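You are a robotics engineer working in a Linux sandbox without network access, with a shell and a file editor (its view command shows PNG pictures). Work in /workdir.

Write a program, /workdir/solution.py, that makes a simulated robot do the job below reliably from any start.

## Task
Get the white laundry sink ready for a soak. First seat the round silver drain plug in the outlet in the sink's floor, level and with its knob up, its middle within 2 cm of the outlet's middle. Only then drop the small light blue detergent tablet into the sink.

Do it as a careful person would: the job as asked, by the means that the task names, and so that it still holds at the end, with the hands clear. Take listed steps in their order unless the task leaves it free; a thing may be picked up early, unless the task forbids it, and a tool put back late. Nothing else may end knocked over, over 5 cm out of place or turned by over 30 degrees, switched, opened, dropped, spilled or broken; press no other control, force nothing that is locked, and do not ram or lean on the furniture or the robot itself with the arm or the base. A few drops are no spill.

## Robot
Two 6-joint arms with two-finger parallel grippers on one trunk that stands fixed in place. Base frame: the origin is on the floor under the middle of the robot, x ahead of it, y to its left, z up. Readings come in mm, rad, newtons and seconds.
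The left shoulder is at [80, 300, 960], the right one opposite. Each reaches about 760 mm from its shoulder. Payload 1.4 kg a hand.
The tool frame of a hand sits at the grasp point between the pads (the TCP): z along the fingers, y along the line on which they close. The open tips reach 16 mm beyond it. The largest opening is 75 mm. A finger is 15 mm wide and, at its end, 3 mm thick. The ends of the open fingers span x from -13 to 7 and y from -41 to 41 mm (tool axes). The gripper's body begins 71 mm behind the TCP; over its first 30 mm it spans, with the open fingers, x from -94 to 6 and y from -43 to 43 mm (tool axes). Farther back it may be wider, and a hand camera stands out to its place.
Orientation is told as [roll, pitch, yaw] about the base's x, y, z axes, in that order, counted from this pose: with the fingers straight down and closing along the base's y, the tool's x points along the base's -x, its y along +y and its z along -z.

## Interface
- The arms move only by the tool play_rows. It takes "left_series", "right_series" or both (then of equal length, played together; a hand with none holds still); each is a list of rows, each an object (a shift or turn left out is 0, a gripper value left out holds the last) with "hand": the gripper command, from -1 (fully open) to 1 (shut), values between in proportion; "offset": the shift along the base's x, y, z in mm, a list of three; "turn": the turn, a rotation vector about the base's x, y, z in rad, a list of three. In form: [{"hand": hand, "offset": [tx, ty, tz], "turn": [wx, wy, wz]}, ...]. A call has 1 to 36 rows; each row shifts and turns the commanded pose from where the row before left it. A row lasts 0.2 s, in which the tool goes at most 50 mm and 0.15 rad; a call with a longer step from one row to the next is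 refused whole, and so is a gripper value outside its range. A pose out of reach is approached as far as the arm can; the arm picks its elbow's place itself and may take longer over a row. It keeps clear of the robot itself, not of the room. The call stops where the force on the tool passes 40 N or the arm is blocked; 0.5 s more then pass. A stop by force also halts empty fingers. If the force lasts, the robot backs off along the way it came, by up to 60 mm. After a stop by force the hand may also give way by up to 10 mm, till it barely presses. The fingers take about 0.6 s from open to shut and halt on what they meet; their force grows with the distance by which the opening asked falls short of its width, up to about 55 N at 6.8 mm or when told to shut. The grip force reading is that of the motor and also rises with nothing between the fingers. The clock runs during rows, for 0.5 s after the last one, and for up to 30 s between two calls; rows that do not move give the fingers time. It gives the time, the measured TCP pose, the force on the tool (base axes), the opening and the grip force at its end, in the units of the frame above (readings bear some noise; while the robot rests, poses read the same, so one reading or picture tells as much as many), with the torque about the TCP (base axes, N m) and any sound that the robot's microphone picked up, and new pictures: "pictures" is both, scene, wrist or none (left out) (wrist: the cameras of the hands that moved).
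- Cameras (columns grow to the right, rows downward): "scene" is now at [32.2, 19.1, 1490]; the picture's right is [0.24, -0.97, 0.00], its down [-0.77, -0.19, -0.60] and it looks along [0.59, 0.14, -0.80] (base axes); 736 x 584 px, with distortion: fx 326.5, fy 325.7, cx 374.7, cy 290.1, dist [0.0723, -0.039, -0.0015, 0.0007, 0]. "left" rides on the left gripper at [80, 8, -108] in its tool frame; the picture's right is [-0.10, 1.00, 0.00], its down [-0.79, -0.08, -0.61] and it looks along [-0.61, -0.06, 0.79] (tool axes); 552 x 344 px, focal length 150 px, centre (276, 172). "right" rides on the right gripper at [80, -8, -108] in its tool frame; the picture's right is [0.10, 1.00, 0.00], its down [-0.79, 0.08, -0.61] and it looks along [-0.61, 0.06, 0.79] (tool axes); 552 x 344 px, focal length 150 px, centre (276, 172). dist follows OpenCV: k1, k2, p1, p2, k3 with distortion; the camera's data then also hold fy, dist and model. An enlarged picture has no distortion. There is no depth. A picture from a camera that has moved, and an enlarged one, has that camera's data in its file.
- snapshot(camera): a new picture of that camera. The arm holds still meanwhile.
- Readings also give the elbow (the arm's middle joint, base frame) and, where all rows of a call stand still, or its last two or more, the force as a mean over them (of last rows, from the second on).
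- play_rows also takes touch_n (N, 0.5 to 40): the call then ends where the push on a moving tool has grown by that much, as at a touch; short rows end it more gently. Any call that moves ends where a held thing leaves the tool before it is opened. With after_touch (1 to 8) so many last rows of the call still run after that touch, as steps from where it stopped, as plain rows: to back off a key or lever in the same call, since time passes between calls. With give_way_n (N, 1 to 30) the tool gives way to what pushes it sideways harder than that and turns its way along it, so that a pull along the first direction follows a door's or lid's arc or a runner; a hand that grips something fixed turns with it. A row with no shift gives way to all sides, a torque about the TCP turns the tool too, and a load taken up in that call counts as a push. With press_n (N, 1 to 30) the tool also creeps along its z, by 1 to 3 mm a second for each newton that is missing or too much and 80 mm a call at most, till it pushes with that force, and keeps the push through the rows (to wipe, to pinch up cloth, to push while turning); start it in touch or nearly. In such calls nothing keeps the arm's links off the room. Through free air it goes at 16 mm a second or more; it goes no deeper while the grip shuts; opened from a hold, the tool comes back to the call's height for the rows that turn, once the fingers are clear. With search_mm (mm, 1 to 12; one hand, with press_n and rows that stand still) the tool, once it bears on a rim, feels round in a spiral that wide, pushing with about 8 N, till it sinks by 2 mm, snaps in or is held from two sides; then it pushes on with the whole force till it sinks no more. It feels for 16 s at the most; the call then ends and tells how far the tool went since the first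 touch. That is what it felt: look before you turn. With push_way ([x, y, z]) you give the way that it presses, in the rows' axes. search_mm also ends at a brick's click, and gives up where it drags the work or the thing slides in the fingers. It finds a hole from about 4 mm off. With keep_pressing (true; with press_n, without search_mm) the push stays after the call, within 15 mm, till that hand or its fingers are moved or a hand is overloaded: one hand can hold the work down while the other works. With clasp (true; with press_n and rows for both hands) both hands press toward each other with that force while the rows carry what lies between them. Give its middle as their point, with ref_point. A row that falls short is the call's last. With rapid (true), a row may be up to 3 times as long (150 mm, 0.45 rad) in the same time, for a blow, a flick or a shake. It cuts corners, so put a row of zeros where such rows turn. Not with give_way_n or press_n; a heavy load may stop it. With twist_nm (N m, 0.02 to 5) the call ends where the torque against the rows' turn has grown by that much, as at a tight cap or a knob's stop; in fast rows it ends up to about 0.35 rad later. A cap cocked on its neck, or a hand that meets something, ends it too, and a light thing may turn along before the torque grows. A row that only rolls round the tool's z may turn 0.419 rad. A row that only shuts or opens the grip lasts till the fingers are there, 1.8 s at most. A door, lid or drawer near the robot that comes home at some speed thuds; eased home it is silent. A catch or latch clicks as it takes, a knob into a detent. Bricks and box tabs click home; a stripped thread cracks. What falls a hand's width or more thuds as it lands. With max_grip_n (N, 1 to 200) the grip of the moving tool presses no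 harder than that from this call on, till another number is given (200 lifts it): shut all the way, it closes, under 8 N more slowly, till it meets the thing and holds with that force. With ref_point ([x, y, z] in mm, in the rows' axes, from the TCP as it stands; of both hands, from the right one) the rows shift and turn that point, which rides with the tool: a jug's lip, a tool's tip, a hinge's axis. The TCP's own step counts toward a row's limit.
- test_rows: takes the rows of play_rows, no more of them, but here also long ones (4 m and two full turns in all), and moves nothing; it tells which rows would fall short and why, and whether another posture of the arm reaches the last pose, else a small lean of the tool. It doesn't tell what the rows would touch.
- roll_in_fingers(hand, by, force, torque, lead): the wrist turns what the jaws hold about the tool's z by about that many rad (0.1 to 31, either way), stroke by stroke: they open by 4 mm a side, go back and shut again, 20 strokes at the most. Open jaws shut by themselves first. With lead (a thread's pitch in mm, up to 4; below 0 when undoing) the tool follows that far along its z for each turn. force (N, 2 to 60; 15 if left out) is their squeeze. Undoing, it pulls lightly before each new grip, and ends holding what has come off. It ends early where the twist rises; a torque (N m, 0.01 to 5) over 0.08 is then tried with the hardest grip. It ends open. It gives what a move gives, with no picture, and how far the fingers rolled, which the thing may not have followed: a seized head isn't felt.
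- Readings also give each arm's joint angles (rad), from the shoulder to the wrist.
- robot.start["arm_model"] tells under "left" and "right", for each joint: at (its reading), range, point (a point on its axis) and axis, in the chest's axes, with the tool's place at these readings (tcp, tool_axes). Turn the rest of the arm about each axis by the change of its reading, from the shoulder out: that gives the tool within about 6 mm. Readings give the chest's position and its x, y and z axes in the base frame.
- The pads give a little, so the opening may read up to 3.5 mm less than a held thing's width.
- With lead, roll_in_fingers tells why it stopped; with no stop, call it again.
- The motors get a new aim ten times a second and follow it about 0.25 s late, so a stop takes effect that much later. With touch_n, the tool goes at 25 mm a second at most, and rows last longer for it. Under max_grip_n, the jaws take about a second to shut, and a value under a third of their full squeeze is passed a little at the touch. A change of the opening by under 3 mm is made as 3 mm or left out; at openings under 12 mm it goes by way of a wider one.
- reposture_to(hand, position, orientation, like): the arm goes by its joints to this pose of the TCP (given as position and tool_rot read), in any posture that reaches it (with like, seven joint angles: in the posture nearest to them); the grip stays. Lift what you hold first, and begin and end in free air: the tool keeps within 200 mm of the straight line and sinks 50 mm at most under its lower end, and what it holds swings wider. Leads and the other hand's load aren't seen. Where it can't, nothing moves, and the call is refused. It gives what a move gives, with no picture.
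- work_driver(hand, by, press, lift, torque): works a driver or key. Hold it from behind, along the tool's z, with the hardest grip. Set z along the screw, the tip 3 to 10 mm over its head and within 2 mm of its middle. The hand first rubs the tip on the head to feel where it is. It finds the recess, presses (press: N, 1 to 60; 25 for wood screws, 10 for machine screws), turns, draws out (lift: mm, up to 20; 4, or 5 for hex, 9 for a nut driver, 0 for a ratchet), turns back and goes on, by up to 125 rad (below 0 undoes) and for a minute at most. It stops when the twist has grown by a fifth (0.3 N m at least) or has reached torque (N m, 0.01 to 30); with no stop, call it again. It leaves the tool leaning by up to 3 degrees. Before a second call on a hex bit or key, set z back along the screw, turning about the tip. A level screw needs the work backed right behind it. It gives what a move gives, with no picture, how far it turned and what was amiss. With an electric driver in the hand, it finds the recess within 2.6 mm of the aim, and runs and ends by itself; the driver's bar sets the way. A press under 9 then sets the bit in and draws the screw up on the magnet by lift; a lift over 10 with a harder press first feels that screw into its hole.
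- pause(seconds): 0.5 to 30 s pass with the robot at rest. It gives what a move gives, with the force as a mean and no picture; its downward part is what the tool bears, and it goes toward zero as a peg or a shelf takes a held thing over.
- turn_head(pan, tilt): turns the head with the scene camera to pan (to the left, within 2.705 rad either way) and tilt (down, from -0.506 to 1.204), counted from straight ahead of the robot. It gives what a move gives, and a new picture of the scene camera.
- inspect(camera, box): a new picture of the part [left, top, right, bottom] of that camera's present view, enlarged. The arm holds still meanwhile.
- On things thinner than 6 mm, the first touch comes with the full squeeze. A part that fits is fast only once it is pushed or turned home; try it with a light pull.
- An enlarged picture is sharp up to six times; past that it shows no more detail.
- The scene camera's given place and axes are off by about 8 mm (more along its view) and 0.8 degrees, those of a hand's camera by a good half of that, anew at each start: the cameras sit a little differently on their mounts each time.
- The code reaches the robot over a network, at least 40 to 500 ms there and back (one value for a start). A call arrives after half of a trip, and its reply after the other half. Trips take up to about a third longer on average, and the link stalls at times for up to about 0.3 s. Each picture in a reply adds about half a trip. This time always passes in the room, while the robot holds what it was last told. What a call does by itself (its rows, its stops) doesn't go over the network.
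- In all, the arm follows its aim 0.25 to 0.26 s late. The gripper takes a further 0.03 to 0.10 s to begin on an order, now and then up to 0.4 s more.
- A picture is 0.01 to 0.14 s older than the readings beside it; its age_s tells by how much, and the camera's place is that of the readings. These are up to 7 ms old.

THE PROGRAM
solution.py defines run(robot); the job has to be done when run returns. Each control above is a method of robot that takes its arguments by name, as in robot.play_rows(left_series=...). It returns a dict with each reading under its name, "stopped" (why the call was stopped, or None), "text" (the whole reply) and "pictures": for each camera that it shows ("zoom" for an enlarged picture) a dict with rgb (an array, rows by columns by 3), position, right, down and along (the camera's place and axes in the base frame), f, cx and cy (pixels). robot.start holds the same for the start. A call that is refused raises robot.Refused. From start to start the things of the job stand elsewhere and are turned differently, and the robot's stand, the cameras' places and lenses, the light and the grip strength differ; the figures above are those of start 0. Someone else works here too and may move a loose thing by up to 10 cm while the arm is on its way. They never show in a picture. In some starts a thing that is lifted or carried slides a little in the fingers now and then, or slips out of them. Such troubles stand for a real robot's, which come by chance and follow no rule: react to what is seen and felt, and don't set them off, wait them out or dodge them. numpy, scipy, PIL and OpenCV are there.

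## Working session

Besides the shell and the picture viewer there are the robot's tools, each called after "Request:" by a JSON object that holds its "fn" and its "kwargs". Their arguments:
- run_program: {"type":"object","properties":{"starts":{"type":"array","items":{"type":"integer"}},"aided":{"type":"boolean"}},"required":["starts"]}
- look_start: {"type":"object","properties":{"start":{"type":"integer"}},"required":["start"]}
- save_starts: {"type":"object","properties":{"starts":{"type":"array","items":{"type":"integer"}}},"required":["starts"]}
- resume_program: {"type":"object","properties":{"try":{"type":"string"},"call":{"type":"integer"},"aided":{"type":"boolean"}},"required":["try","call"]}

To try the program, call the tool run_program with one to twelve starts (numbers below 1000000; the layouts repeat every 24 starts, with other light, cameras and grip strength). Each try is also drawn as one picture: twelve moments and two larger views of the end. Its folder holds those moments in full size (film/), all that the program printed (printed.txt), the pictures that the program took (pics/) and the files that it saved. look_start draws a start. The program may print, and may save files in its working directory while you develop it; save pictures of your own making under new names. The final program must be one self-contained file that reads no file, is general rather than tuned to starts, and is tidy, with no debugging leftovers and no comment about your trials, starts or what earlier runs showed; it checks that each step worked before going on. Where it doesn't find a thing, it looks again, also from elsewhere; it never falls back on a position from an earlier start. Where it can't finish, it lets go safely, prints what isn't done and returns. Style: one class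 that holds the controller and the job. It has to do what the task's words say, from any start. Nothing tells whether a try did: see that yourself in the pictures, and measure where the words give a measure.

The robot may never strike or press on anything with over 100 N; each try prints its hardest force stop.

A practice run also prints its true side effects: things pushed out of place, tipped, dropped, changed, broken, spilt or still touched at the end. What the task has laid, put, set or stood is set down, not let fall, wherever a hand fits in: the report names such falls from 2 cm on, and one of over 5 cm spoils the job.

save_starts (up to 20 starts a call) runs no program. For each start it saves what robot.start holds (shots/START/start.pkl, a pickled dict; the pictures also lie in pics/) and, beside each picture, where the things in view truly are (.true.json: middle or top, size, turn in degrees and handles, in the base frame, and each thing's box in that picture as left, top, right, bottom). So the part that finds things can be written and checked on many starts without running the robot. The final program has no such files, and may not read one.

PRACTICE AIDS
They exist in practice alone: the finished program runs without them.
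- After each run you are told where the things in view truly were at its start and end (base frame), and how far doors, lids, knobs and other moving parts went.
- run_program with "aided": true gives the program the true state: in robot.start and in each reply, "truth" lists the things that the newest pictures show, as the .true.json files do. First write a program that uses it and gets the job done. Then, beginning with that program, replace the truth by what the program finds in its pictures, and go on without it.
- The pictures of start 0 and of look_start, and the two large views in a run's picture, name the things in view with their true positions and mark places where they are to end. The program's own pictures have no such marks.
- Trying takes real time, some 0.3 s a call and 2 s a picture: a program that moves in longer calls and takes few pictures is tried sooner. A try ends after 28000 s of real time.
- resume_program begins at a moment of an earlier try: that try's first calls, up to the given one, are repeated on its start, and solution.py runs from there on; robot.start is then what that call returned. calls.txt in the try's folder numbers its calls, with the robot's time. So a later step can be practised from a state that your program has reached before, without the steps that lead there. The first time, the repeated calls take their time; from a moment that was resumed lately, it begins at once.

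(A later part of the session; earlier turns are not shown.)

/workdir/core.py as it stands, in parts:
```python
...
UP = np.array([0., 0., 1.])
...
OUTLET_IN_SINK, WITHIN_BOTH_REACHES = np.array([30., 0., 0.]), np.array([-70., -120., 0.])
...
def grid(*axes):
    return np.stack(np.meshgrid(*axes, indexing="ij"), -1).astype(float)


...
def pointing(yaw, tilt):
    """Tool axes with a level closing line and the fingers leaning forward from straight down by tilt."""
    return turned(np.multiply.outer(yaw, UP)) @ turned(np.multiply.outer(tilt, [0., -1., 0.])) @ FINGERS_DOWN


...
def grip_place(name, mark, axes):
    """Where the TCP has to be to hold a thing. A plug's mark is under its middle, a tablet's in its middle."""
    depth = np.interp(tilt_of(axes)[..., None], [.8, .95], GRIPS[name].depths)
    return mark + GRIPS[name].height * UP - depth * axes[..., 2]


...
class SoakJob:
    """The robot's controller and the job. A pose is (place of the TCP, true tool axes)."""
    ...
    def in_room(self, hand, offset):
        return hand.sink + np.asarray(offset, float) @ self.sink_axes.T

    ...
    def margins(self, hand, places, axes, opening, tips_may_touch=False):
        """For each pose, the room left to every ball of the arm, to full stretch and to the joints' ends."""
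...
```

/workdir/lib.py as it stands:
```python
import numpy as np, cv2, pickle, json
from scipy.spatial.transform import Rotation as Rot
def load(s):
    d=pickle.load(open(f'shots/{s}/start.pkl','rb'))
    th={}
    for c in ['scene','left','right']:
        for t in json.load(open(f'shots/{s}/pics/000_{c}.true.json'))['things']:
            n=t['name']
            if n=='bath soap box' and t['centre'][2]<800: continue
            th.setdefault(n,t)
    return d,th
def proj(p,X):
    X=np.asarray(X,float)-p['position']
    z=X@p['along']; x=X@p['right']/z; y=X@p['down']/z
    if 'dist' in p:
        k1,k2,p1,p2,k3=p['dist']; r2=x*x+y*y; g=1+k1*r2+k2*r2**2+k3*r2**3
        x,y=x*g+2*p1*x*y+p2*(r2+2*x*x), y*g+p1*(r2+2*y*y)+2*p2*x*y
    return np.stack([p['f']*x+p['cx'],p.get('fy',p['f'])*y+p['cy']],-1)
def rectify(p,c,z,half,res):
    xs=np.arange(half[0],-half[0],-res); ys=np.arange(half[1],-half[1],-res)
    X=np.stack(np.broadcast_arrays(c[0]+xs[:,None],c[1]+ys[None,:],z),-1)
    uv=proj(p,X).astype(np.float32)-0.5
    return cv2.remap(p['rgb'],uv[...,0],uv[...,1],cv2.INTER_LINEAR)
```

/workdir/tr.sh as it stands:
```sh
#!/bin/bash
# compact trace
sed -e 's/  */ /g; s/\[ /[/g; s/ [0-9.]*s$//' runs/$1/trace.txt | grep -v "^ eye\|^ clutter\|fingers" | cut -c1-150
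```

Request:
{"fn": "run_program", "kwargs": {"starts": [1,2,5,6,8,12,13,14], "aided": true}}

```text
start 1: the program ran to its end; ended at 157 s after 76 calls; force stops 0; side effects: none; picture: runs/014_start1/film.png
truly, at the start (base frame, mm): plug middle [461.0, 137.0, 563.0], turned -103.0 degrees; laundry sink plug hole top [575.0, 150.0, 550.0], turned -90.0 degrees; detergent tablet middle [641.0, -362.0, 868.0], turned 175.0 degrees; laundry sink inside top [545.0, 150.0, 550.0], turned -90.0 degrees; bath soap box middle [599.0, -450.0, 875.0], turned -90.0 degrees; pink tower drawer middle [597.0, -380.0, 729.0], slid to 0.0 (shut 0.0, open 281.0); bath soap box middle [612.0, -281.0, 681.0], turned -91.0 degrees; bath soap box middle [610.0, -378.0, 681.0], turned -88.0 degrees; lantern switch middle [705.0, -310.0, 889.0], turned to -0.0 degrees (shut 0.0, open 50.0); bath soap box middle [678.0, -281.0, 681.0], turned -88.0 degrees; bath soap box middle [676.0, -377.0, 681.0], turned -90.0 degrees; emergency lantern middle [760.0, -310.0, 980.0], turned -90.0 degrees; green tower drawer middle [597.0, -380.0, 521.0], slid to 0.0 (shut 0.0, open 281.0)
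truly, at the end (base frame, mm): plug middle [572.0, 147.0, 564.0], turned -109.0 degrees; laundry sink plug hole top [575.0, 150.0, 550.0], turned -90.0 degrees; detergent tablet middle [524.0, -5.0, 558.0], turned 169.0 degrees; laundry sink inside top [545.0, 150.0, 550.0], turned -90.0 degrees; bath soap box middle [599.0, -450.0, 875.0], turned -90.0 degrees; pink tower drawer middle [597.0, -380.0, 729.0], slid to 0.0 (shut 0.0, open 281.0); lantern switch middle [705.0, -310.0, 889.0], turned to -0.0 degrees (shut 0.0, open 50.0); bath soap box middle [612.0, -281.0, 681.0], turned -91.0 degrees; bath soap box middle [610.0, -378.0, 681.0], turned -88.0 degrees; emergency lantern middle [760.0, -310.0, 980.0], turned -90.0 degrees; bath soap box middle [612.0, -474.0, 681.0], turned -91.0 degrees; tap spout middle [769.0, 150.0, 1130.0], turned to 0.0 degrees (shut 0.0, open 60.0)
truly, parts that move: pink tower drawer slides from 0 (shut) to 281 (open) mm: 0 at the start, 0 to 0 on the way, 0 at the end; lantern switch turns from 0 (shut) to 50 (open) degrees: -0 at the start, -0 to -0 on the way, -0 at the end; green tower drawer slides from 0 (shut) to 281 (open) mm: 0 at the start, 0 to 0 on the way, 0 at the end; hot tap turns from 0 (shut) to 85 (open) degrees: 0 at the start, 0 to 0 on the way, 0 at the end; tap spout turns from 0 (shut) to 60 (open) degrees: 0 at the start, 0 to 0 on the way, 0 at the end; cold tap turns from 0 (shut) to 85 (open) degrees: 0 at the start, 0 to 0 on the way, 0 at the end
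The plug is seated and the tablet lies in the sink.
t 156.1 stops 1 takes 3

start 2: the program ran to its end; ended at 104 s after 61 calls; force stops 0; side effects: none; picture: runs/014_start2/film.png
truly, at the start (base frame, mm): plug middle [586.0, 107.0, 563.0], turned -3.0 degrees; laundry sink plug hole top [575.0, 150.0, 550.0], turned -90.0 degrees; detergent tablet middle [638.0, -259.0, 868.0], turned -98.0 degrees; laundry sink inside top [545.0, 150.0, 550.0], turned -90.0 degrees; bath soap box middle [560.0, -502.0, 875.0], turned -90.0 degrees; pink tower drawer middle [597.0, -380.0, 729.0], slid to 0.0 (shut 0.0, open 281.0); bath soap box middle [612.0, -281.0, 681.0], turned -91.0 degrees; bath soap box middle [610.0, -378.0, 681.0], turned -88.0 degrees; lantern switch middle [705.0, -310.0, 889.0], turned to -0.0 degrees (shut 0.0, open 50.0); bath soap box middle [678.0, -281.0, 681.0], turned -88.0 degrees; bath soap box middle [676.0, -377.0, 681.0], turned -90.0 degrees; emergency lantern middle [760.0, -310.0, 980.0], turned -90.0 degrees; green tower drawer middle [597.0, -380.0, 521.0], slid to 0.0 (shut 0.0, open 281.0)
truly, at the end (base frame, mm): plug middle [572.0, 151.0, 565.0], turned -4.0 degrees; laundry sink plug hole top [575.0, 150.0, 550.0], turned -90.0 degrees; detergent tablet middle [545.0, -6.0, 558.0], turned -98.0 degrees; laundry sink inside top [545.0, 150.0, 550.0], turned -90.0 degrees; bath soap box middle [560.0, -502.0, 875.0], turned -90.0 degrees; pink tower drawer middle [597.0, -380.0, 729.0], slid to 0.0 (shut 0.0, open 281.0); lantern switch middle [705.0, -310.0, 889.0], turned to -0.0 degrees (shut 0.0, open 50.0); bath soap box middle [612.0, -281.0, 681.0], turned -91.0 degrees; bath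 soap box middle [610.0, -378.0, 681.0], turned -88.0 degrees; emergency lantern middle [760.0, -310.0, 980.0], turned -90.0 degrees; bath soap box middle [612.0, -474.0, 681.0], turned -91.0 degrees; tap spout middle [769.0, 150.0, 1130.0], turned to 0.0 degrees (shut 0.0, open 60.0)
truly, parts that move: pink tower drawer slides from 0 (shut) to 281 (open) mm: 0 at the start, 0 to 0 on the way, 0 at the end; lantern switch turns from 0 (shut) to 50 (open) degrees: -0 at the start, -0 to -0 on the way, -0 at the end; green tower drawer slides from 0 (shut) to 281 (open) mm: 0 at the start, 0 to 0 on the way, 0 at the end; hot tap turns from 0 (shut) to 85 (open) degrees: 0 at the start, 0 to 0 on the way, 0 at the end; tap spout turns from 0 (shut) to 60 (open) degrees: 0 at the start, 0 to 0 on the way, 0 at the end; cold tap turns from 0 (shut) to 85 (open) degrees: 0 at the start, 0 to 0 on the way, 0 at the end
The plug is seated and the tablet lies in the sink.
t 103.4 stops 0 takes 2

start 5: the program ran to its end; ended at 106 s after 57 calls; force stops 0; side effects: none; picture: runs/014_start5/film.png
truly, at the start (base frame, mm): plug middle [587.0, 104.0, 563.0], turned -28.0 degrees; laundry sink plug hole top [575.0, 150.0, 550.0], turned -90.0 degrees; detergent tablet middle [659.0, -224.0, 868.0], turned 64.0 degrees; laundry sink inside top [545.0, 150.0, 550.0], turned -90.0 degrees; bath soap box middle [594.0, -450.0, 875.0], turned -90.0 degrees; pink tower drawer middle [597.0, -380.0, 729.0], slid to 0.0 (shut 0.0, open 281.0); bath soap box middle [612.0, -281.0, 681.0], turned -91.0 degrees; bath soap box middle [610.0, -378.0, 681.0], turned -88.0 degrees; lantern switch middle [705.0, -310.0, 889.0], turned to -0.0 degrees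 (shut 0.0, open 50.0); bath soap box middle [678.0, -281.0, 681.0], turned -88.0 degrees; bath soap box middle [676.0, -377.0, 681.0], turned -90.0 degrees; emergency lantern middle [760.0, -310.0, 980.0], turned -90.0 degrees; green tower drawer middle [597.0, -380.0, 521.0], slid to 0.0 (shut 0.0, open 281.0)
truly, at the end (base frame, mm): plug middle [567.0, 152.0, 563.0], turned -27.0 degrees; laundry sink plug hole top [575.0, 150.0, 550.0], turned -90.0 degrees; detergent tablet middle [508.0, -2.0, 558.0], turned 64.0 degrees; laundry sink inside top [545.0, 150.0, 550.0], turned -90.0 degrees; bath soap box middle [594.0, -450.0, 875.0], turned -90.0 degrees; pink tower drawer middle [597.0, -380.0, 729.0], slid to 0.0 (shut 0.0, open 281.0); lantern switch middle [705.0, -310.0, 889.0], turned to -0.0 degrees (shut 0.0, open 50.0); bath soap box middle [612.0, -281.0, 681.0], turned -91.0 degrees; bath soap box middle [610.0, -378.0, 681.0], turned -88.0 degrees; emergency lantern middle [760.0, -310.0, 980.0], turned -90.0 degrees; bath soap box middle [612.0, -474.0, 681.0], turned -91.0 degrees; tap spout middle [769.0, 150.0, 1130.0], turned to 0.0 degrees (shut 0.0, open 60.0)
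truly, parts that move: pink tower drawer slides from 0 (shut) to 281 (open) mm: 0 at the start, 0 to 0 on the way, 0 at the end; lantern switch turns from 0 (shut) to 50 (open) degrees: -0 at the start, -0 to -0 on the way, -0 at the end; green tower drawer slides from 0 (shut) to 281 (open) mm: 0 at the start, 0 to 0 on the way, 0 at the end; hot tap turns from 0 (shut) to 85 (open) degrees: 0 at the start, 0 to 0 on the way, 0 at the end; tap spout turns from 0 (shut) to 60 (open) degrees: 0 at the start, 0 to 0 on the way, 0 at the end; cold tap turns from 0 (shut) to 85 (open) degrees: 0 at the start, 0 to 0 on the way, 0 at the end
The plug is seated and the tablet lies in the sink.
t 105.5 stops 0 takes 2

start 6: the program ran to its end; ended at 110 s after 59 calls; force stops 1, the hardest at 43 N; side effects: none; picture: runs/014_start6/film.png
truly, at the start (base frame, mm): plug middle [406.0, 155.0, 563.0], turned 136.0 degrees; laundry sink plug hole top [575.0, 250.0, 550.0], turned -90.0 degrees; detergent tablet middle [557.0, -270.0, 868.0], turned 158.0 degrees; laundry sink inside top [545.0, 250.0, 550.0], turned -90.0 degrees; bath soap box middle [560.0, -418.0, 875.0], turned -90.0 degrees; pink tower drawer middle [597.0, -280.0, 729.0], slid to 0.0 (shut 0.0, open 281.0); bath soap box middle [610.0, -278.0, 681.0], turned -88.0 degrees; bath soap box middle [612.0, -374.0, 681.0], turned -91.0 degrees; bath soap box middle [612.0, -181.0, 681.0], turned -91.0 degrees; lantern switch middle [705.0, -210.0, 889.0], turned to -0.0 degrees (shut 0.0, open 50.0); bath soap box middle [676.0, -277.0, 681.0], turned -90.0 degrees; bath soap box middle [676.0, -374.0, 681.0], turned -93.0 degrees; bath soap box middle [678.0, -181.0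, 681.0], turned -88.0 degrees; emergency lantern middle [760.0, -210.0, 980.0], turned -90.0 degrees; green tower drawer middle [597.0, -280.0, 521.0], slid to 0.0 (shut 0.0, open 281.0); emergency lantern cord middle [833.0, -346.0, 928.0]
truly, at the end (base frame, mm): plug middle [570.0, 252.0, 564.0], turned 137.0 degrees; laundry sink plug hole top [575.0, 250.0, 550.0], turned -90.0 degrees; detergent tablet middle [563.0, -270.0, 868.0], turned 160.0 degrees; laundry sink inside top [545.0, 250.0, 550.0], turned -90.0 degrees; bath soap box middle [560.0, -418.0, 875.0], turned -90.0 degrees; pink tower drawer middle [597.0, -280.0, 729.0], slid to 0.0 (shut 0.0, open 281.0); lantern switch middle [705.0, -210.0, 889.0], turned to -0.0 degrees (shut 0.0, open 50.0); bath soap box middle [610.0, -278.0, 681.0], turned -88.0 degrees; bath soap box middle [612.0, -181.0, 681.0], turned -91.0 degrees; bath soap box middle [612.0, -374.0, 681.0], turned -91.0 degrees; emergency lantern middle [760.0, -210.0, 980.0], turned -90.0 degrees; tap spout middle [769.0, 250.0, 1130.0], turned to 0.0 degrees (shut 0.0, open 60.0); emergency lantern cord middle [833.0, -346.0, 928.0]; hot tap middle [847.0, 314.0, 931.0], turned to 0.0 degrees (shut 0.0, open 85.0); green tower drawer middle [597.0, -280.0, 521.0], slid to 0.0 (shut 0.0, open 281.0)
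truly, parts that move: pink tower drawer slides from 0 (shut) to 281 (open) mm: 0 at the start, 0 to 0 on the way, 0 at the end; lantern switch turns from 0 (shut) to 50 (open) degrees: -0 at the start, -0 to -0 on the way, -0 at the end; green tower drawer slides from 0 (shut) to 281 (open) mm: 0 at the start, 0 to 0 on the way, 0 at the end; hot tap turns from 0 (shut) to 85 (open) degrees: 0 at the start, 0 to 0 on the way, 0 at the end; tap spout turns from 0 (shut) to 60 (open) degrees: 0 at the start, 0 to 0 on the way, 0 at the end; cold tap turns from 0 (shut) to 85 (open) degrees: 0 at the start, 0 to 0 on the way, 0 at the end
Stopped, as the right hand has no free way. Not done: dropping the tablet into the sink.
t 110.4 stops 1 takes 2

start 8: the program ran to its end; ended at 193 s after 106 calls; force stops 0; side effects: none; picture: runs/014_start8/film.png
truly, at the start (base frame, mm): plug middle [539.0, 132.0, 563.0], turned -11.0 degrees; laundry sink plug hole top [575.0, 150.0, 550.0], turned -90.0 degrees; detergent tablet middle [628.0, -285.0, 868.0], turned 113.0 degrees; laundry sink inside top [545.0, 150.0, 550.0], turned -90.0 degrees; pink tower drawer middle [597.0, -380.0, 729.0], slid to 0.0 (shut 0.0, open 281.0); bath soap box middle [612.0, -281.0, 681.0], turned -91.0 degrees; bath soap box middle [610.0, -378.0, 681.0], turned -88.0 degrees; lantern switch middle [705.0, -310.0, 889.0], turned to -0.0 degrees (shut 0.0, open 50.0); bath soap box middle [678.0, -281.0, 681.0], turned -88.0 degrees; bath soap box middle [676.0, -377.0, 681.0], turned -90.0 degrees; emergency lantern middle [760.0, -310.0, 980.0], turned -90.0 degrees; green tower drawer middle [597.0, -380.0, 521.0], slid to 0.0 (shut 0.0, open 281.0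)
truly, at the end (base frame, mm): plug middle [572.0, 149.0, 565.0], turned -21.0 degrees; laundry sink plug hole top [575.0, 150.0, 550.0], turned -90.0 degrees; detergent tablet middle [511.0, 15.0, 558.0], turned 117.0 degrees; laundry sink inside top [545.0, 150.0, 550.0], turned -90.0 degrees; bath soap box middle [613.0, -450.0, 875.0], turned -90.0 degrees; pink tower drawer middle [597.0, -380.0, 729.0], slid to 0.0 (shut 0.0, open 281.0); lantern switch middle [705.0, -310.0, 889.0], turned to -0.0 degrees (shut 0.0, open 50.0); bath soap box middle [612.0, -281.0, 681.0], turned -91.0 degrees; bath soap box middle [610.0, -378.0, 681.0], turned -88.0 degrees; emergency lantern middle [760.0, -310.0, 980.0], turned -90.0 degrees; bath soap box middle [612.0, -474.0, 681.0], turned -91.0 degrees; bath soap box middle [676.0, -377.0, 681.0], turned -90.0 degrees; tap spout middle [769.0, 150.0, 1130.0], turned to 0.0 degrees (shut 0.0, open 60.0)
truly, parts that move: pink tower drawer slides from 0 (shut) to 281 (open) mm: 0 at the start, 0 to 0 on the way, 0 at the end; lantern switch turns from 0 (shut) to 50 (open) degrees: -0 at the start, -0 to -0 on the way, -0 at the end; green tower drawer slides from 0 (shut) to 281 (open) mm: 0 at the start, 0 to 0 on the way, 0 at the end; hot tap turns from 0 (shut) to 85 (open) degrees: 0 at the start, 0 to 0 on the way, 0 at the end; tap spout turns from 0 (shut) to 60 (open) degrees: 0 at the start, 0 to 0 on the way, 0 at the end; cold tap turns from 0 (shut) to 85 (open) degrees: 0 at the start, 0 to 0 on the way, 0 at the end
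The plug is seated and the tablet lies in the sink.
t 192.7 stops 1 takes 4

start 12: the program ran to its end; ended at 138 s after 64 calls; force stops 0; side effects: none; picture: runs/014_start12/film.png
truly, at the start (base frame, mm): plug middle [482.0, 112.0, 563.0], turned -89.0 degrees; laundry sink plug hole top [575.0, 150.0, 550.0], turned -90.0 degrees; detergent tablet middle [655.0, -281.0, 868.0], turned -175.0 degrees; laundry sink inside top [545.0, 150.0, 550.0], turned -90.0 degrees; bath soap box middle [595.0, -450.0, 875.0], turned -90.0 degrees; pink tower drawer middle [597.0, -380.0, 729.0], slid to 0.0 (shut 0.0, open 281.0); bath soap box middle [612.0, -281.0, 681.0], turned -91.0 degrees; bath soap box middle [610.0, -378.0, 681.0], turned -88.0 degrees; lantern switch middle [705.0, -310.0, 889.0], turned to -0.0 degrees (shut 0.0, open 50.0); bath soap box middle [678.0, -281.0, 681.0], turned -88.0 degrees; bath soap box middle [676.0, -377.0, 681.0], turned -90.0 degrees; emergency lantern middle [760.0, -310.0, 980.0], turned -90.0 degrees; green tower drawer middle [597.0, -380.0, 521.0], slid to 0.0 (shut 0.0, open 281.0)
truly, at the end (base frame, mm): plug middle [572.0, 148.0, 565.0], turned -73.0 degrees; laundry sink plug hole top [575.0, 150.0, 550.0], turned -90.0 degrees; detergent tablet middle [537.0, -6.0, 558.0], turned 178.0 degrees; laundry sink inside top [545.0, 150.0, 550.0], turned -90.0 degrees; bath soap box middle [595.0, -450.0, 875.0], turned -90.0 degrees; pink tower drawer middle [597.0, -380.0, 729.0], slid to 0.0 (shut 0.0, open 281.0); lantern switch middle [705.0, -310.0, 889.0], turned to -0.0 degrees (shut 0.0, open 50.0); bath soap box middle [612.0, -281.0, 681.0], turned -91.0 degrees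; bath soap box middle [610.0, -378.0, 681.0], turned -88.0 degrees; emergency lantern middle [760.0, -310.0, 980.0], turned -90.0 degrees; bath soap box middle [612.0, -474.0, 681.0], turned -91.0 degrees; tap spout middle [769.0, 150.0, 1130.0], turned to 0.0 degrees (shut 0.0, open 60.0)
truly, parts that move: pink tower drawer slides from 0 (shut) to 281 (open) mm: 0 at the start, 0 to 0 on the way, 0 at the end; lantern switch turns from 0 (shut) to 50 (open) degrees: -0 at the start, -0 to -0 on the way, -0 at the end; green tower drawer slides from 0 (shut) to 281 (open) mm: 0 at the start, 0 to 0 on the way, 0 at the end; hot tap turns from 0 (shut) to 85 (open) degrees: 0 at the start, 0 to 0 on the way, 0 at the end; tap spout turns from 0 (shut) to 60 (open) degrees: 0 at the start, 0 to 0 on the way, 0 at the end; cold tap turns from 0 (shut) to 85 (open) degrees: 0 at the start, 0 to 0 on the way, 0 at the end
The plug is seated and the tablet lies in the sink.
t 137.2 stops 0 takes 3

start 13: the program ran to its end; ended at 125 s after 64 calls; force stops 0; side effects: none; picture: runs/014_start13/film.png
truly, at the start (base frame, mm): plug middle [497.0, 71.0, 563.0], turned 60.0 degrees; laundry sink plug hole top [575.0, 150.0, 550.0], turned -90.0 degrees; detergent tablet middle [513.0, -278.0, 868.0], turned -180.0 degrees; laundry sink inside top [545.0, 150.0, 550.0], turned -90.0 degrees; bath soap box middle [518.0, -450.0, 875.0], turned -90.0 degrees; pink tower drawer middle [597.0, -380.0, 729.0], slid to 0.0 (shut 0.0, open 281.0); bath soap box middle [612.0, -281.0, 681.0], turned -91.0 degrees; bath soap box middle [610.0, -378.0, 681.0], turned -88.0 degrees; lantern switch middle [705.0, -310.0, 889.0], turned to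 -0.0 degrees (shut 0.0, open 50.0); bath soap box middle [678.0, -281.0, 681.0], turned -88.0 degrees; bath soap box middle [676.0, -377.0, 681.0], turned -90.0 degrees; emergency lantern middle [760.0, -310.0, 980.0], turned -90.0 degrees; green tower drawer middle [597.0, -380.0, 521.0], slid to 0.0 (shut 0.0, open 281.0)
truly, at the end (base frame, mm): plug middle [572.0, 151.0, 564.0], turned 51.0 degrees; laundry sink plug hole top [575.0, 150.0, 550.0], turned -90.0 degrees; detergent tablet middle [514.0, -6.0, 558.0], turned -180.0 degrees; laundry sink inside top [545.0, 150.0, 550.0], turned -90.0 degrees; bath soap box middle [518.0, -450.0, 875.0], turned -90.0 degrees; pink tower drawer middle [597.0, -380.0, 729.0], slid to 0.0 (shut 0.0, open 281.0); lantern switch middle [705.0, -310.0, 889.0], turned to -0.0 degrees (shut 0.0, open 50.0); bath soap box middle [612.0, -281.0, 681.0], turned -91.0 degrees; bath soap box middle [610.0, -378.0, 681.0], turned -88.0 degrees; emergency lantern middle [760.0, -310.0, 980.0], turned -90.0 degrees; bath soap box middle [612.0, -474.0, 681.0], turned -91.0 degrees; tap spout middle [769.0, 150.0, 1130.0], turned to 0.0 degrees (shut 0.0, open 60.0)
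truly, parts that move: pink tower drawer slides from 0 (shut) to 281 (open) mm: 0 at the start, 0 to 0 on the way, 0 at the end; lantern switch turns from 0 (shut) to 50 (open) degrees: -0 at the start, -0 to -0 on the way, -0 at the end; green tower drawer slides from 0 (shut) to 281 (open) mm: 0 at the start, 0 to 0 on the way, 0 at the end; hot tap turns from 0 (shut) to 85 (open) degrees: 0 at the start, 0 to 0 on the way, 0 at the end; tap spout turns from 0 (shut) to 60 (open) degrees: 0 at the start, 0 to 0 on the way, 0 at the end; cold tap turns from 0 (shut) to 85 (open) degrees: 0 at the start, 0 to 0 on the way, 0 at the end
The plug is seated and the tablet lies in the sink.
t 124.4 stops 0 takes 3

start 14: the program ran to its end; ended at 115 s after 60 calls; force stops 0; side effects: none; picture: runs/014_start14/film.png
truly, at the start (base frame, mm): plug middle [485.0, -36.0, 563.0], turned -131.0 degrees; laundry sink plug hole top [575.0, 100.0, 550.0], turned -90.0 degrees; detergent tablet middle [511.0, -306.0, 868.0], turned 64.0 degrees; laundry sink inside top [545.0, 100.0, 550.0], turned -90.0 degrees; bath soap box middle [525.0, -500.0, 875.0], turned -90.0 degrees; pink tower drawer middle [597.0, -430.0, 729.0], slid to 0.0 (shut 0.0, open 281.0); lantern switch middle [705.0, -360.0, 889.0], turned to -0.0 degrees (shut 0.0, open 50.0); bath soap box middle [678.0, -331.0, 681.0], turned -88.0 degrees; bath soap box middle [676.0, -427.0, 681.0], turned -90.0 degrees; bath soap box middle [612.0, -524.0, 681.0], turned -91.0 degrees; emergency lantern middle [760.0, -360.0, 980.0], turned -90.0 degrees; green tower drawer middle [597.0, -430.0, 521.0], slid to 0.0 (shut 0.0, open 281.0)
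truly, at the end (base frame, mm): plug middle [571.0, 101.0, 565.0], turned -132.0 degrees; laundry sink plug hole top [575.0, 100.0, 550.0], turned -90.0 degrees; detergent tablet middle [513.0, -53.0, 558.0], turned 61.0 degrees; laundry sink inside top [545.0, 100.0, 550.0], turned -90.0 degrees; bath soap box middle [525.0, -500.0, 875.0], turned -90.0 degrees; pink tower drawer middle [597.0, -430.0, 729.0], slid to 0.0 (shut 0.0, open 281.0); lantern switch middle [705.0, -360.0, 889.0], turned to -0.0 degrees (shut 0.0, open 50.0); bath soap box middle [612.0, -331.0, 681.0], turned -91.0 degrees; bath soap box middle [610.0, -428.0, 681.0], turned -88.0 degrees; emergency lantern middle [760.0, -360.0, 980.0], turned -90.0 degrees; bath soap box middle [612.0, -524.0, 681.0], turned -91.0 degrees
truly, parts that move: pink tower drawer slides from 0 (shut) to 281 (open) mm: 0 at the start, 0 to 0 on the way, 0 at the end; lantern switch turns from 0 (shut) to 50 (open) degrees: -0 at the start, -0 to -0 on the way, -0 at the end; green tower drawer slides from 0 (shut) to 281 (open) mm: 0 at the start, 0 to 0 on the way, 0 at the end; hot tap turns from 0 (shut) to 85 (open) degrees: 0 at the start, 0 to 0 on the way, 0 at the end; tap spout turns from 0 (shut) to 60 (open) degrees: 0 at the start, 0 to 0 on the way, 0 at the end; cold tap turns from 0 (shut) to 85 (open) degrees: 0 at the start, 0 to 0 on the way, 0 at the end
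The plug is seated and the tablet lies in the sink.
t 114.9 stops 0 takes 2
```

```bash
cd /workdir && ./tr.sh 014_start6 | sed -n '/route right/,$p'; grep clutter runs/014_start6/trace.txt; for s in 1 2 5 8 12 13 14; do echo == $s; grep -h "STOP\|False\|MOVED\|OUT OF\|lantern front\|None" runs/014_start$s/trace.txt | grep -v "needs_relay\|on_outlet" | cut -c1-120; done
```

```text
t=52 route right [493.5 -217. 1046.3] [-1. 34.4] margin 15 at 0 by 21 end 101 by 21 len 205
 moved True miss [-1.2 -1.8 -6.5] [-0.1 1. -0. ]
 fit#14 tablet (array([11.8, -9. , -20. ]), 4)
 fit#15 tablet (array([5.7, -7.3, -12.8]), 2)
 note tablet 0 err [8.1 -5.7 -0.5] last [-3.3 0.9 3.7] off [0. -0.1 -0.2 -1.9 -0.7 -0.3]
 lantern front err [9]
t=55 route right [505.2 -117.2 989.5] [-21.1 34.4] margin 87 at 149 by 33 end 87 by 33 len 115
 moved True miss [0. 0.8 9.9] [-0.2 -1.4 0.3]
 fit#17 tablet (array([8.9, -4.4, 4.8]), 1)
 note tablet 0 err [7.9 -0.5 -0.1] last [0.3 -0.2 -0.4] off [-0. -0.1 -0.3 -2.3 0.7 0.2]
 lantern front err [12, 11]
= survey_tower True
 lantern front err [12, 11, 11]
t=59 route right [559.9 -268.5 954.8] [-21.4 32.5] margin 78 at 149 by 27 end 78 by 27 len 169
 moved True miss [-3. -0.9 0.4] [-0.3 0.3 -0.6]
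 fit#20 tablet (array([4.4, -2.6, -3.4]), 2)
 note tablet 0 err [3.2 -1.4 -1.2] last [-1.9 0.9 2.6] off [0. -0.2 -0.3 -1.7 0.1 2.5]
 lantern front err [11, 12, 12, 11]
t=63 route right [555.5 -269.7 909. ] [-19.8 30. ] margin 33 at 149 by 27 end 33 by 27 len 45
 moved True miss [4.4 2.3 6.5] [-0. -0.8 -0.3]
 fit#22 tablet (array([5.6, -2. , -3.8]), -1)
 note tablet 0 err [3.9 -1.3 -1.7] last [-1.7 0.6 1.7] off [-0. -0.3 -0.4 -1.7 0.2 2.4]
 final margin 25.0 by 25 slack 78.2
 moved True miss [1.2 0.4 1.4] [0. -0.2 0.4]
 grip 25.6
t=71 route right [556.2 -269.6 906.4] [-19.8 30. ] margin 4 at 0 by 28 end 31 by 27 len 27
 moved True miss [-4.3 -1.5 -15.9] [-0.2 1.7 0.3]
t=73 route right [556.2 -269.6 906.4] [-19.8 30. ] margin 15 at 0 by 28 end 31 by 27 len 17
 moved True miss [1. 0.6 -0.1] [0.1 0.1 0.1]
= take True
 fit#23 plug 0.082 [-9. -10.2 42. ]
= plug_is_seated True
t=75 route right [413.6 75.2 604.5] [-10. 29.9] margin 5 at 140 by 16 end 7 by 16 len 742
 STOP play_rows stopped in row 7 (right hand): the force on the tool passed its limit at 43 N (the readings are from after the stop); the commanded po
 moved False miss [-36.3 7. 161.7] [2.3 11. 6.1]
t=89 route left [397.6 302.6 921.3] [0. 0.3] margin 73 at 0 by 33 end 78 by 33 len 3
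 moved True miss [2.6 0.3 -0.1] [-0. 0.1 -0.2]
t=92 route right [557.3 -270.7 907.5] [-19.5 30.2] margin 9 at 0 by 16 end 32 by 28 len 478
 moved True miss [8.2 7.3 0.2] [0. -3.1 -0.5]
 moved True miss [3.3 0.8 3.4] [0.2 -0.7 -0.1]
 grip 50.4
 moved True miss [-1.7 -0.4 -14.2] [-0.1 1.4 0.1]
t=107 route right [398.1 -225.4 918.3] [0.6 0.5] margin 53 at 84 by 28 end 57 by 33 len 169
 moved True miss [3.9 -3.6 6. ] [-0.2 -0.7 -0.7]
plug truth {'name': 'plug', 'centre': [570.0, 252.0, 564.0], 'size': [68.0, 68.0, 27.0], 'yaw': 137.0, 'tilt': 1, 'foot_top_z': [550.0, 578.0], 'handl
  clutter [18, -768, 310, 120, -641, 342] [187, -523, 300, 386, -380, 570]
  clutter [16, -754, 310, 112, -632, 342] [189, -515, 300, 387, -371, 570] [190, -591, 300, 472, -398, 570]
  clutter [16, -754, 310, 112, -632, 342] [189, -515, 300, 387, -371, 570] [190, -591, 300, 472, -398, 570] [190, -591, 300, 472, -398, 570]
  clutter [6, -752, 310, 96, -632, 342] [188, -529, 300, 379, -385, 570] [191, -608, 300, 480, -409, 570] [191, -608, 300, 480, -409, 570] [7, -782, 310, 97, -635, 342] [189, -520, 300, 463, -366, 570]
== 1
   STOP play_rows stopped in row 9 (left hand): the held thing left the tool; the commanded pose is now the measured one
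  moved False miss [-34.3 -10.7  14.2] [-0.4 -1.6  0.2]
= move_plug False
  lantern front err [37]
  lantern front err [24, 19]
  lantern front err [24, 19, 19]
  lantern front err [23, 11, 11]
== 2
  lantern front err [25]
  lantern front err [23, 22]
  lantern front err [23, 22, 22]
  lantern front err [11, 13, 13]
== 5
  lantern front err [30]
  lantern front err [29, 25]
  lantern front err [29, 25, 25]
  lantern front err [12, 12, 12]
== 8
  lantern front err [22]
  lantern front err [20, 23]
  lantern front err [20, 23, 23]
  lantern front err [12, 13, 13]
   STOP play_rows stopped in row 6 (right hand): the held thing left the tool; the commanded pose is now the measured on
  moved False miss [-0.1  1.4 -3.2] [0.  0.6 0.4]
= take False
  lantern front err [13, 10, 10, 14]
  lantern front err [15, 14, 14, 16, 14]
  lantern front err [15, 14, 14, 16, 14, 14]
  lantern front err [12, 9, 9, 13, 10, 10]
== 12
= take False
= move_plug False
  lantern front err [22]
  lantern front err [21, 20]
  lantern front err [21, 20, 19]
  lantern front err [12, 9, 9]
== 13
= take False
= move_plug False
  lantern front err [13]
  lantern front err [12, 7]
  lantern front err [12, 7, 8]
  lantern front err [15, 11, 12, 27]
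== 14
  lantern front err [27]
  lantern front err [16, 12]
  lantern front err [16, 12, 12]
  lantern front err [10, 11, 11, 9]
```

```bash
cd /workdir && for s in 12 13; do echo == $s; ./tr.sh 014_start$s | sed -n '/needs_relay/,/= move_plug/p' | head -24; done; echo; ./tr.sh 014_start8 | sed -n '/needs_relay/,/= plug_is_seated/p' | grep "route\|=\|STOP\|note" | cut -c1-110
```

```text
== 12
= plug_needs_relay False
t=15 route left [570.8 140. 685.2] [-24. 19.5] margin 58 at 0 by 15 end 93 by 10 len 161
 moved True miss [1.6 -2.8 -0.4] [0.5 -0.5 -0.6]
 fit#8 outlet 0.198 [1.3 -3.5 -0.1]
 note outlet 0 err [-0.7 -0.2 -0.8] last [-0.6 -0.3 0.4] off [-0. 0.3 0.8 2.2 1.5 2. ]
t=20 route left [478.8 111.1 654.4] [-24. 19.5] margin 39 at 149 by 15 end 39 by 15 len 102
 moved True miss [-5.3 5.3 -11.5] [0.7 1.4 0.2]
 fit#9 plug 0.016 [96.9 8.8 -20. ]
= take False
= move_plug False
= plug_needs_relay False
t=29 route left [410.3 72.2 654.6] [-66. 18.] margin 29 at 78 by 15 end 38 by 15 len 259
 moved True miss [2.4 3.5 8.2] [-0.7 -0.2 1.2]
 fit#12 plug 0.096 [-3.6 -3.7 -0.6]
 note plug 1 err [-4.3 -2.5 -0.7] last [0.1 0.6 0.6] off [0. 0.2 0.6 2.9 0.9 2.1]
t=38 route left [405.7 69.6 609.4] [-66. 19.5] margin 31 at 149 by 15 end 31 by 15 len 54
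 moved True miss [1.3 -1.3 0.2] [-0.1 0.1 -0.2]
 fit#13 plug 0.094 [-4.1 -3.1 -1.5]
 note plug 1 err [-4.3 -2.7 -0.9] last [-0. 0.4 0.4] off [0. 0.2 0.7 2.8 0.9 2. ]
 final margin 29.0 by 15 slack 128.1
 moved True miss [-1.2 -0. -0.6] [-0.2 -0.3 -0.3]
 grip 19.8
t=47 route left [405.8 69.4 607.2] [-66. 19.5] margin 11 at 0 by 27 end 31 by 15 len 29
 moved True miss [-2.7 2.3 -9.5] [0.6 0.3 -0.4]
== 13
= plug_needs_relay False
t=13 route left [570.8 145.4 684.7] [-24. 18.] margin 50 at 0 by 15 end 86 by 29 len 162
 moved True miss [2.4 -4.6 1.5] [-0.1 -0.8 -0.7]
 fit#8 outlet 0.203 [1.5 1.2 0.6]
 note outlet 0 err [0.2 3.9 -0.9] last [-0.2 -0.4 -0.5] off [0. 0.3 0.6 0.8 2.8 -0.5]
t=18 route left [495.3 73.6 654.2] [-24. 18.] margin 56 at 149 by 15 end 56 by 15 len 107
 moved True miss [-5.3 5.1 -11.9] [0.3 1.7 -0.2]
 fit#9 plug 0.016 [46.3 50.2 -12.9]
= take False
= move_plug False
= plug_needs_relay False
t=26 route left [461.1 35.6 654.5] [-36. 18.] margin 31 at 76 by 15 end 37 by 15 len 269
 moved True miss [4.7 1.7 12.3] [-0.9 -0.8 1. ]
 fit#12 plug 0.073 [-3.9 2.5 8.4]
 note plug 1 err [-2.7 1.9 1.7] last [2.2 -1.7 -5.4] off [0. 0.5 0.3 1.6 2.3 -0.3]
t=33 route left [455.6 35.2 611.9] [-36. 18.] margin 31 at 149 by 15 end 31 by 15 len 55
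 moved True miss [-1.4 1.9 -0. ] [-0.1 0.2 -0.1]
 fit#13 plug 0.093 [0.6 -0.3 -3.9]
 note plug 1 err [-1.3 1.3 0.2] last [-2. 1.6 3.2] off [0. 0.4 0.6 1.2 2.4 -0.2]
 final margin 29.0 by 15 slack 69.6
 moved True miss [1.6 -2.1 0.2] [0. -0.1 -0.3]
 grip 19.7
t=41 route left [456.9 34.5 608.3] [-36. 18.] margin 13 at 0 by 27 end 31 by 15 len 28
 moved True miss [-6.5 3.6 -12.5] [0.6 0.8 -0. ]

= plug_needs_relay False
t=12 route left [568.4 147.1 684. ] [-24. 18.] margin 52 at 0 by 15 end 86 by 10 len 160
 note outlet 0 err [-2. -1. -0.3] last [0.5 -0.4 -1.7] off [0. 0.3 0.2 -0.6 -0.8 0.1]
t=16 route left [535.2 131.9 654. ] [-24. 19.5] margin 87 at 149 by 27 end 87 by 27 len 49
 note plug 0 err [-1.5 -3.7 -1. ] last [-0.3 0.4 0.4] off [0. 0.2 0.2 -0.7 -1.1 0.2]
t=19 route left [535.4 129.2 609.1] [-24. 19.5] margin 43 at 149 by 27 end 43 by 27 len 33
 note plug 0 err [-1.8 -3.6 -1.1] last [0.1 0. 0.1] off [0. 0.2 0.2 -0.6 -1.1 0.1]
t=27 route left [535.1 129.4 607. ] [-24. 19.5] margin 14 at 0 by 28 end 41 by 27 len 27
t=30 route left [535.1 129.4 607. ] [-24. 19.5] margin 27 at 0 by 27 end 41 by 27 len 17
= take True
t=32 route left [570.7 148.5 607.7] [-24. 19.6] margin 38 at 0 by 27 end 41 by 27 len 41
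t=35 route left [570.7 148.5 607.7] [-24. 19.6] margin 41 at 149 by 27 end 41 by 27 len 18
 note plug 1 err [-0.4 -1.3 -0.7] last [-0.1 0. 0.1] off [0. 0.2 0.2 -0.6 -1.1 0.1]
= move_plug True
= plug_is_on_outlet False
t=53 route left [452.9 177.6 884.3] [-0. 8.6] margin 46 at 0 by 27 end 100 by 12 len 299
 note plug 1 err [-1.1 -1.9 -1. ] last [-0.6 0.5 2.3] off [0. 0.2 0.3 -0.8 -1.1 0.1]
= plug_is_on_outlet False
= plug_needs_relay False
t=58 route left [554.6 155.1 654.1] [-0. 19.5] margin 68 at 64 by 15 end 88 by 27 len 254
 note plug 1 err [-1. -2. -1.] last [0.1 0.2 0.3] off [0. 0.2 0.2 -0.7 -1.1 0.1]
t=65 route left [554.7 155. 609.1] [-0. 19.5] margin 43 at 149 by 27 end 43 by 27 len 57
 note plug 1 err [-1.1 -2.3 -1.4] last [0.1 0.2 0.5] off [0. 0.2 0.2 -0.6 -1.2 -0. ]
t=73 route left [554.6 154.7 606.7] [-0. 19.5] margin 12 at 0 by 27 end 41 by 27 len 28
t=76 route left [554.6 154.7 606.7] [-0. 19.5] margin 27 at 0 by 27 end 41 by 27 len 16
= take True
t=78 route left [570.6 147.4 607.5] [-0. 19.5] margin 39 at 0 by 27 end 41 by 27 len 20
t=79 route left [570.6 147.4 607.5] [-0. 19.5] margin 41 at 149 by 27 end 41 by 27 len 16
 note plug 2 err [-3. -2.7 -0.8] last [2.5 -0.2 -4.2] off [0. 0.3 0.2 -0.7 -1.1 -0. ]
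= move_plug True
= plug_is_on_outlet True
t=94 route left [397.1 297.6 921.2] [-0.5 0.4] margin 58 at 77 by 15 end 70 by 33 len 361
= plug_is_seated True
```

```bash
cd /workdir && ./tr.sh 014_start8 | sed -n '/t=32 route/,/t=53 route/p'; python3 - <<'EOF'
import pickle,numpy as np
np.set_printoptions(precision=1,suppress=True)
for run,a,b in (('014_start8',24,52),('013_start0',58,80)):
    M=pickle.load(open(f'runs/{run}/moves.pkl','rb'))[0]
    for k,r in M:
        if a<r['t']<b:
            rows=k['left_series']; d=np.sum([x.get('offset',[0,0,0]) for x in rows],0)
            print(round(r['t'],1),len(rows),d,np.array(r['left_position']),np.degrees(r['left_tool_rot']),r['left_opening'],np.array(r['left_wrist_force']),r['left_grasp_force'])
    print()
EOF
```

```text
t=32 route left [570.7 148.5 607.7] [-24. 19.6] margin 38 at 0 by 27 end 41 by 27 len 41
 moved True miss [9.1 -5.2 15.1] [-0.4 -1.9 -0.1]
t=35 route left [570.7 148.5 607.7] [-24. 19.6] margin 41 at 149 by 27 end 41 by 27 len 18
 moved True miss [0.4 -0.6 1.2] [-0.2 -0. 0. ]
 moved True miss [-2.8 0.1 4.1] [0.1 0.8 0.1]
 moved True miss [-2.4 0.3 3.8] [0.3 1.3 0.1]
 moved True miss [-3. 0.5 4.7] [0. 1.2 0.2]
 moved True miss [-3.1 0.5 4. ] [0. 1.1 0.1]
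 moved True miss [1. -1.1 7.8] [0. 0.7 0.1]
 moved True miss [2.1 -1.1 5.3] [-0.2 0.2 -0. ]
 grip 43.9
 moved True miss [-19.5 7.6 -29.5] [1.5 2.7 0. ]
 fit#11 plug 0.083 [-0.3 -1.3 -0.8]
 note plug 1 err [-0.4 -1.3 -0.7] last [-0.1 0. 0.1] off [0. 0.2 0.2 -0.6 -1.1 0.1]
= move_plug True
= plug_is_on_outlet False
t=53 route left [452.9 177.6 884.3] [-0. 8.6] margin 46 at 0 by 27 end 100 by 12 len 299
25.3 13 [ -5.6   3.  -42.7] [538.  127.8 579.6] [  1.  -19.5 -23.6] 44.0 [-4.6  2.3  3. ] 0.0
27.3 3 [0 0 0] [539.9 128.3 579.8] [  1.  -19.4 -23.7] 19.6 [-1.2  0.4  1.6] 33.8
30.4 9 [-2.5  0.8 27. ] [527.3 132.4 593.1] [  1.1 -17.8 -23.9] 19.0 [ 3.  -0.9 -3.3] 29.0
32.5 7 [10.1 -3.3 13.7] [536.  129.8 604.7] [  1.1 -18.8 -23.8] 19.0 [ 3.1 -0.4 -3.9] 28.2
34.8 8 [36.7 18.5  3. ] [581.8 143.1 622.8] [  1.5 -21.2 -24.1] 19.0 [-6.2  1.2  2.5] 28.5
36.5 5 [ -9.1   5.2 -15.1] [573.1 147.7 608.9] [  0.9 -19.4 -23.8] 19.0 [-2.3  0.3  2.2] 28.3
38.8 8 [ -0.3   0.6 -21.2] [570.  148.4 591.8] [  0.8 -18.5 -23.7] 19.0 [-7.7  1.5  5.8] 28.5
40.4 5 [ 2.8 -0.1 -4.1] [570.4 148.6 591.6] [  0.8 -18.  -23.7] 19.0 [-3.1  1.   7. ] 28.6
42.3 6 [ 3.1 -0.4 -5. ] [570.5 148.7 591.3] [  0.7 -18.6 -23.6] 19.0 [-5.9  1.9 10.3] 28.7
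43.9 5 [ 3.4 -0.6 -5.4] [570.8 148.6 590. ] [  0.8 -18.7 -23.7] 19.0 [-9.8  1.6 14.3] 28.9
46.2 8 [  2.   -0.3 -13.3] [573.8 147.2 584.6] [  0.8 -18.7 -23.7] 18.9 [-10.2   3.   16.5] 28.3
48.0 6 [-1.   1.1 -7.9] [574.9 147.2 582. ] [  0.8 -19.2 -23.8] 18.9 [-6.8  0.8 18. ] 28.2
49.3 2 [0 0 0] [596.6 140.8 567.6] [  1.8 -26.1 -24.6] 43.9 [-1.1 -0.3  4. ] 0.5

58.8 9 [-1.3  0.4 29.6] [494.1 164.8 595.4] [  1.5 -16.8  -2.9] 18.9 [ 2.1 -0.6 -2.9] 30.1
60.7 6 [ 7.6 -2.8 12. ] [500.1 161.7 607.1] [  0.9 -17.6  -2.8] 18.9 [ 4.7 -1.6 -4.8] 29.5
63.7 12 [72.4 35.7  1.4] [580.3 192.2 620. ] [  0.9 -19.8  -2.3] 18.9 [-6.2  0.7  2.2] 29.5
65.3 5 [ -7.8   5.2 -11.5] [575.8 196.9 612.1] [  0.9 -18.5  -2.6] 18.9 [-1.3 -0.1  1. ] 29.6
67.7 9 [ -3.2   0.5 -23.6] [568.3 198.8 593. ] [  1.1 -17.   -2.6] 18.9 [-8.   1.1  7.6] 29.2
69.3 5 [ 4.3 -1.4 -4.5] [568.4 198.3 592.7] [  1.2 -16.7  -2.7] 18.9 [-6.3  1.2  8.2] 29.7
71.1 6 [ 5.4 -1.1 -5.4] [568.7 198.4 592.2] [  1.3 -16.9  -2.7] 18.9 [-3.3  0.6 12. ] 29.4
72.9 6 [ 5.8 -1.5 -5.5] [569.1 197.8 591.9] [  1.3 -16.9  -2.7] 18.9 [-9.1  1.2 15.3] 29.6
74.8 6 [ 5.2 -0.6 -5.1] [570.8 198.3 588.4] [  1.2 -18.   -2.7] 18.9 [-9.1  1.9 16.5] 28.9
77.1 8 [  1.8  -0.9 -10.9] [574.7 197.6 580.7] [  1.4 -18.5  -2.7] 18.9 [-8.5  1.3 19.5] 29.6
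78.3 2 [0 0 0] [599.6 193.6 569.2] [  0.4 -25.9  -2.1] 43.8 [-4.8  0.7  9.8] 0.0
```

```bash
cd /workdir && cat > v9.py <<'EOF'
import sys, time
from core import *
from lib import load
np.set_printoptions(precision=1,suppress=True)
def job(s):
    d,th=load(s); j=SoakJob(SimpleNamespace(start=d))
    k=np.array(th['laundry sink inside']['top'],float); j.left.sink=j.right.sink=k
    j.right.clutter=[OUTLET_IN_SINK + np.array([[-40., -40., 0.], [40., 40., 28.]]), np.array([[155,-520,300],[330,-400,570.]])]
    return j,th
if __name__=='__main__':
  for s in (6,0,23,3,14,1):
    j,th=job(s); hand=j.right
    for tilt in (.3,.52,.85):
        out=[]
        for h in (8,50,100,150,200):
            ch=grid(np.arange(-150, 61, 30), np.arange(-180, -29, 30), np.radians(np.arange(-60, 121, 10)), tilt + np.radians([-20, -10, 0, 10])).reshape(-1,4)
            ch=ch[np.linalg.norm(ch[:, :2] - OUTLET_IN_SINK[:2], axis=1) > 110]
            c=j.in_room(hand,np.c_[ch[:,:2],8+h+18*abs(np.sin(ch[:,3]-tilt))]); ax=pointing(ch[:,2],ch[:,3]); p=grip_place('tablet',c,ax)
            m=np.min([j.margins(hand,p+d*UP,ax,50,True).min(1) for d in (0,30,75)],0); b=m.argmax()
            out.append(f'{m[b]:.0f}@{ch[b,0]:.0f},{ch[b,1]:.0f},{np.degrees(ch[b,2]):.0f},{np.degrees(ch[b,3]):.0f}')
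        print(s,hand.sink[:2],tilt,*out)
EOF
python3 v9.py
```

```text
6 [545. 250.] 0.3 7@-150,-180,70,17 24@-120,-90,60,27 31@-120,-90,60,27 35@-120,-90,60,27 24@-60,-180,10,27
6 [545. 250.] 0.52 14@-90,-120,40,30 30@-60,-90,40,40 44@-30,-120,20,40 56@-90,-60,60,40 51@-30,-120,30,40
6 [545. 250.] 0.85 16@-90,-120,40,29 32@-60,-90,40,39 48@0,-150,0,49 57@-90,-60,60,39 72@30,-120,10,59
0 [545. 200.] 0.3 33@-60,-120,30,27 41@-30,-150,10,27 48@-30,-150,10,27 51@-30,-150,10,27 48@-90,-90,50,27
0 [545. 200.] 0.52 32@-120,-60,100,40 45@0,-150,0,40 64@-90,-30,80,40 70@0,-120,20,40 74@0,-120,20,40
0 [545. 200.] 0.85 32@-120,-60,100,39 45@0,-150,0,39 61@0,-120,20,39 74@30,-120,10,49 85@30,-120,0,59
23 [595. 200.] 0.3 7@-150,-180,70,17 27@-120,-90,60,27 31@-120,-90,60,27 35@-120,-90,60,27 24@-60,-180,10,27
23 [595. 200.] 0.52 9@-90,-120,50,30 32@-30,-150,10,40 44@-30,-120,30,40 56@-90,-60,60,40 51@-90,-60,60,40
23 [595. 200.] 0.85 12@-90,-120,40,29 32@-30,-150,10,39 47@0,-150,0,49 58@0,-120,20,49 69@30,-120,10,59
3 [595. 150.] 0.3 25@-90,-90,60,27 38@-90,-90,50,27 43@-30,-150,20,27 46@-120,-60,80,27 48@-90,-90,50,27
3 [595. 150.] 0.52 28@-60,-120,30,30 41@-30,-120,30,40 62@0,-120,20,40 70@0,-120,20,40 63@-90,-30,70,40
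3 [595. 150.] 0.85 31@-60,-120,30,29 42@-30,-120,30,39 56@0,-150,-10,49 72@30,-120,10,49 82@30,-120,0,59
14 [545. 100.] 0.3 37@-120,-120,90,-3 68@-90,-90,-60,-3 78@0,-120,10,27 81@0,-120,10,27 80@0,-120,20,27
14 [545. 100.] 0.52 39@-120,-90,60,10 64@-90,-60,60,20 84@30,-120,-10,40 87@30,-120,-10,40 83@0,-120,10,30
14 [545. 100.] 0.85 39@-120,-60,90,29 62@0,-150,-30,49 91@30,-120,-20,49 101@60,-120,-20,59 94@30,-120,-20,59
1 [545. 150.] 0.3 36@-120,-90,120,27 58@-90,-60,60,27 64@-90,-30,70,27 65@-90,-60,60,27 68@-90,-60,60,27
1 [545. 150.] 0.52 36@-90,-90,50,20 56@0,-120,10,40 74@30,-120,10,40 78@30,-120,10,40 76@30,-120,10,40
1 [545. 150.] 0.85 39@-120,-60,90,29 58@-90,-30,70,29 80@30,-120,-10,49 93@60,-120,-10,59 91@30,-120,-10,59
```

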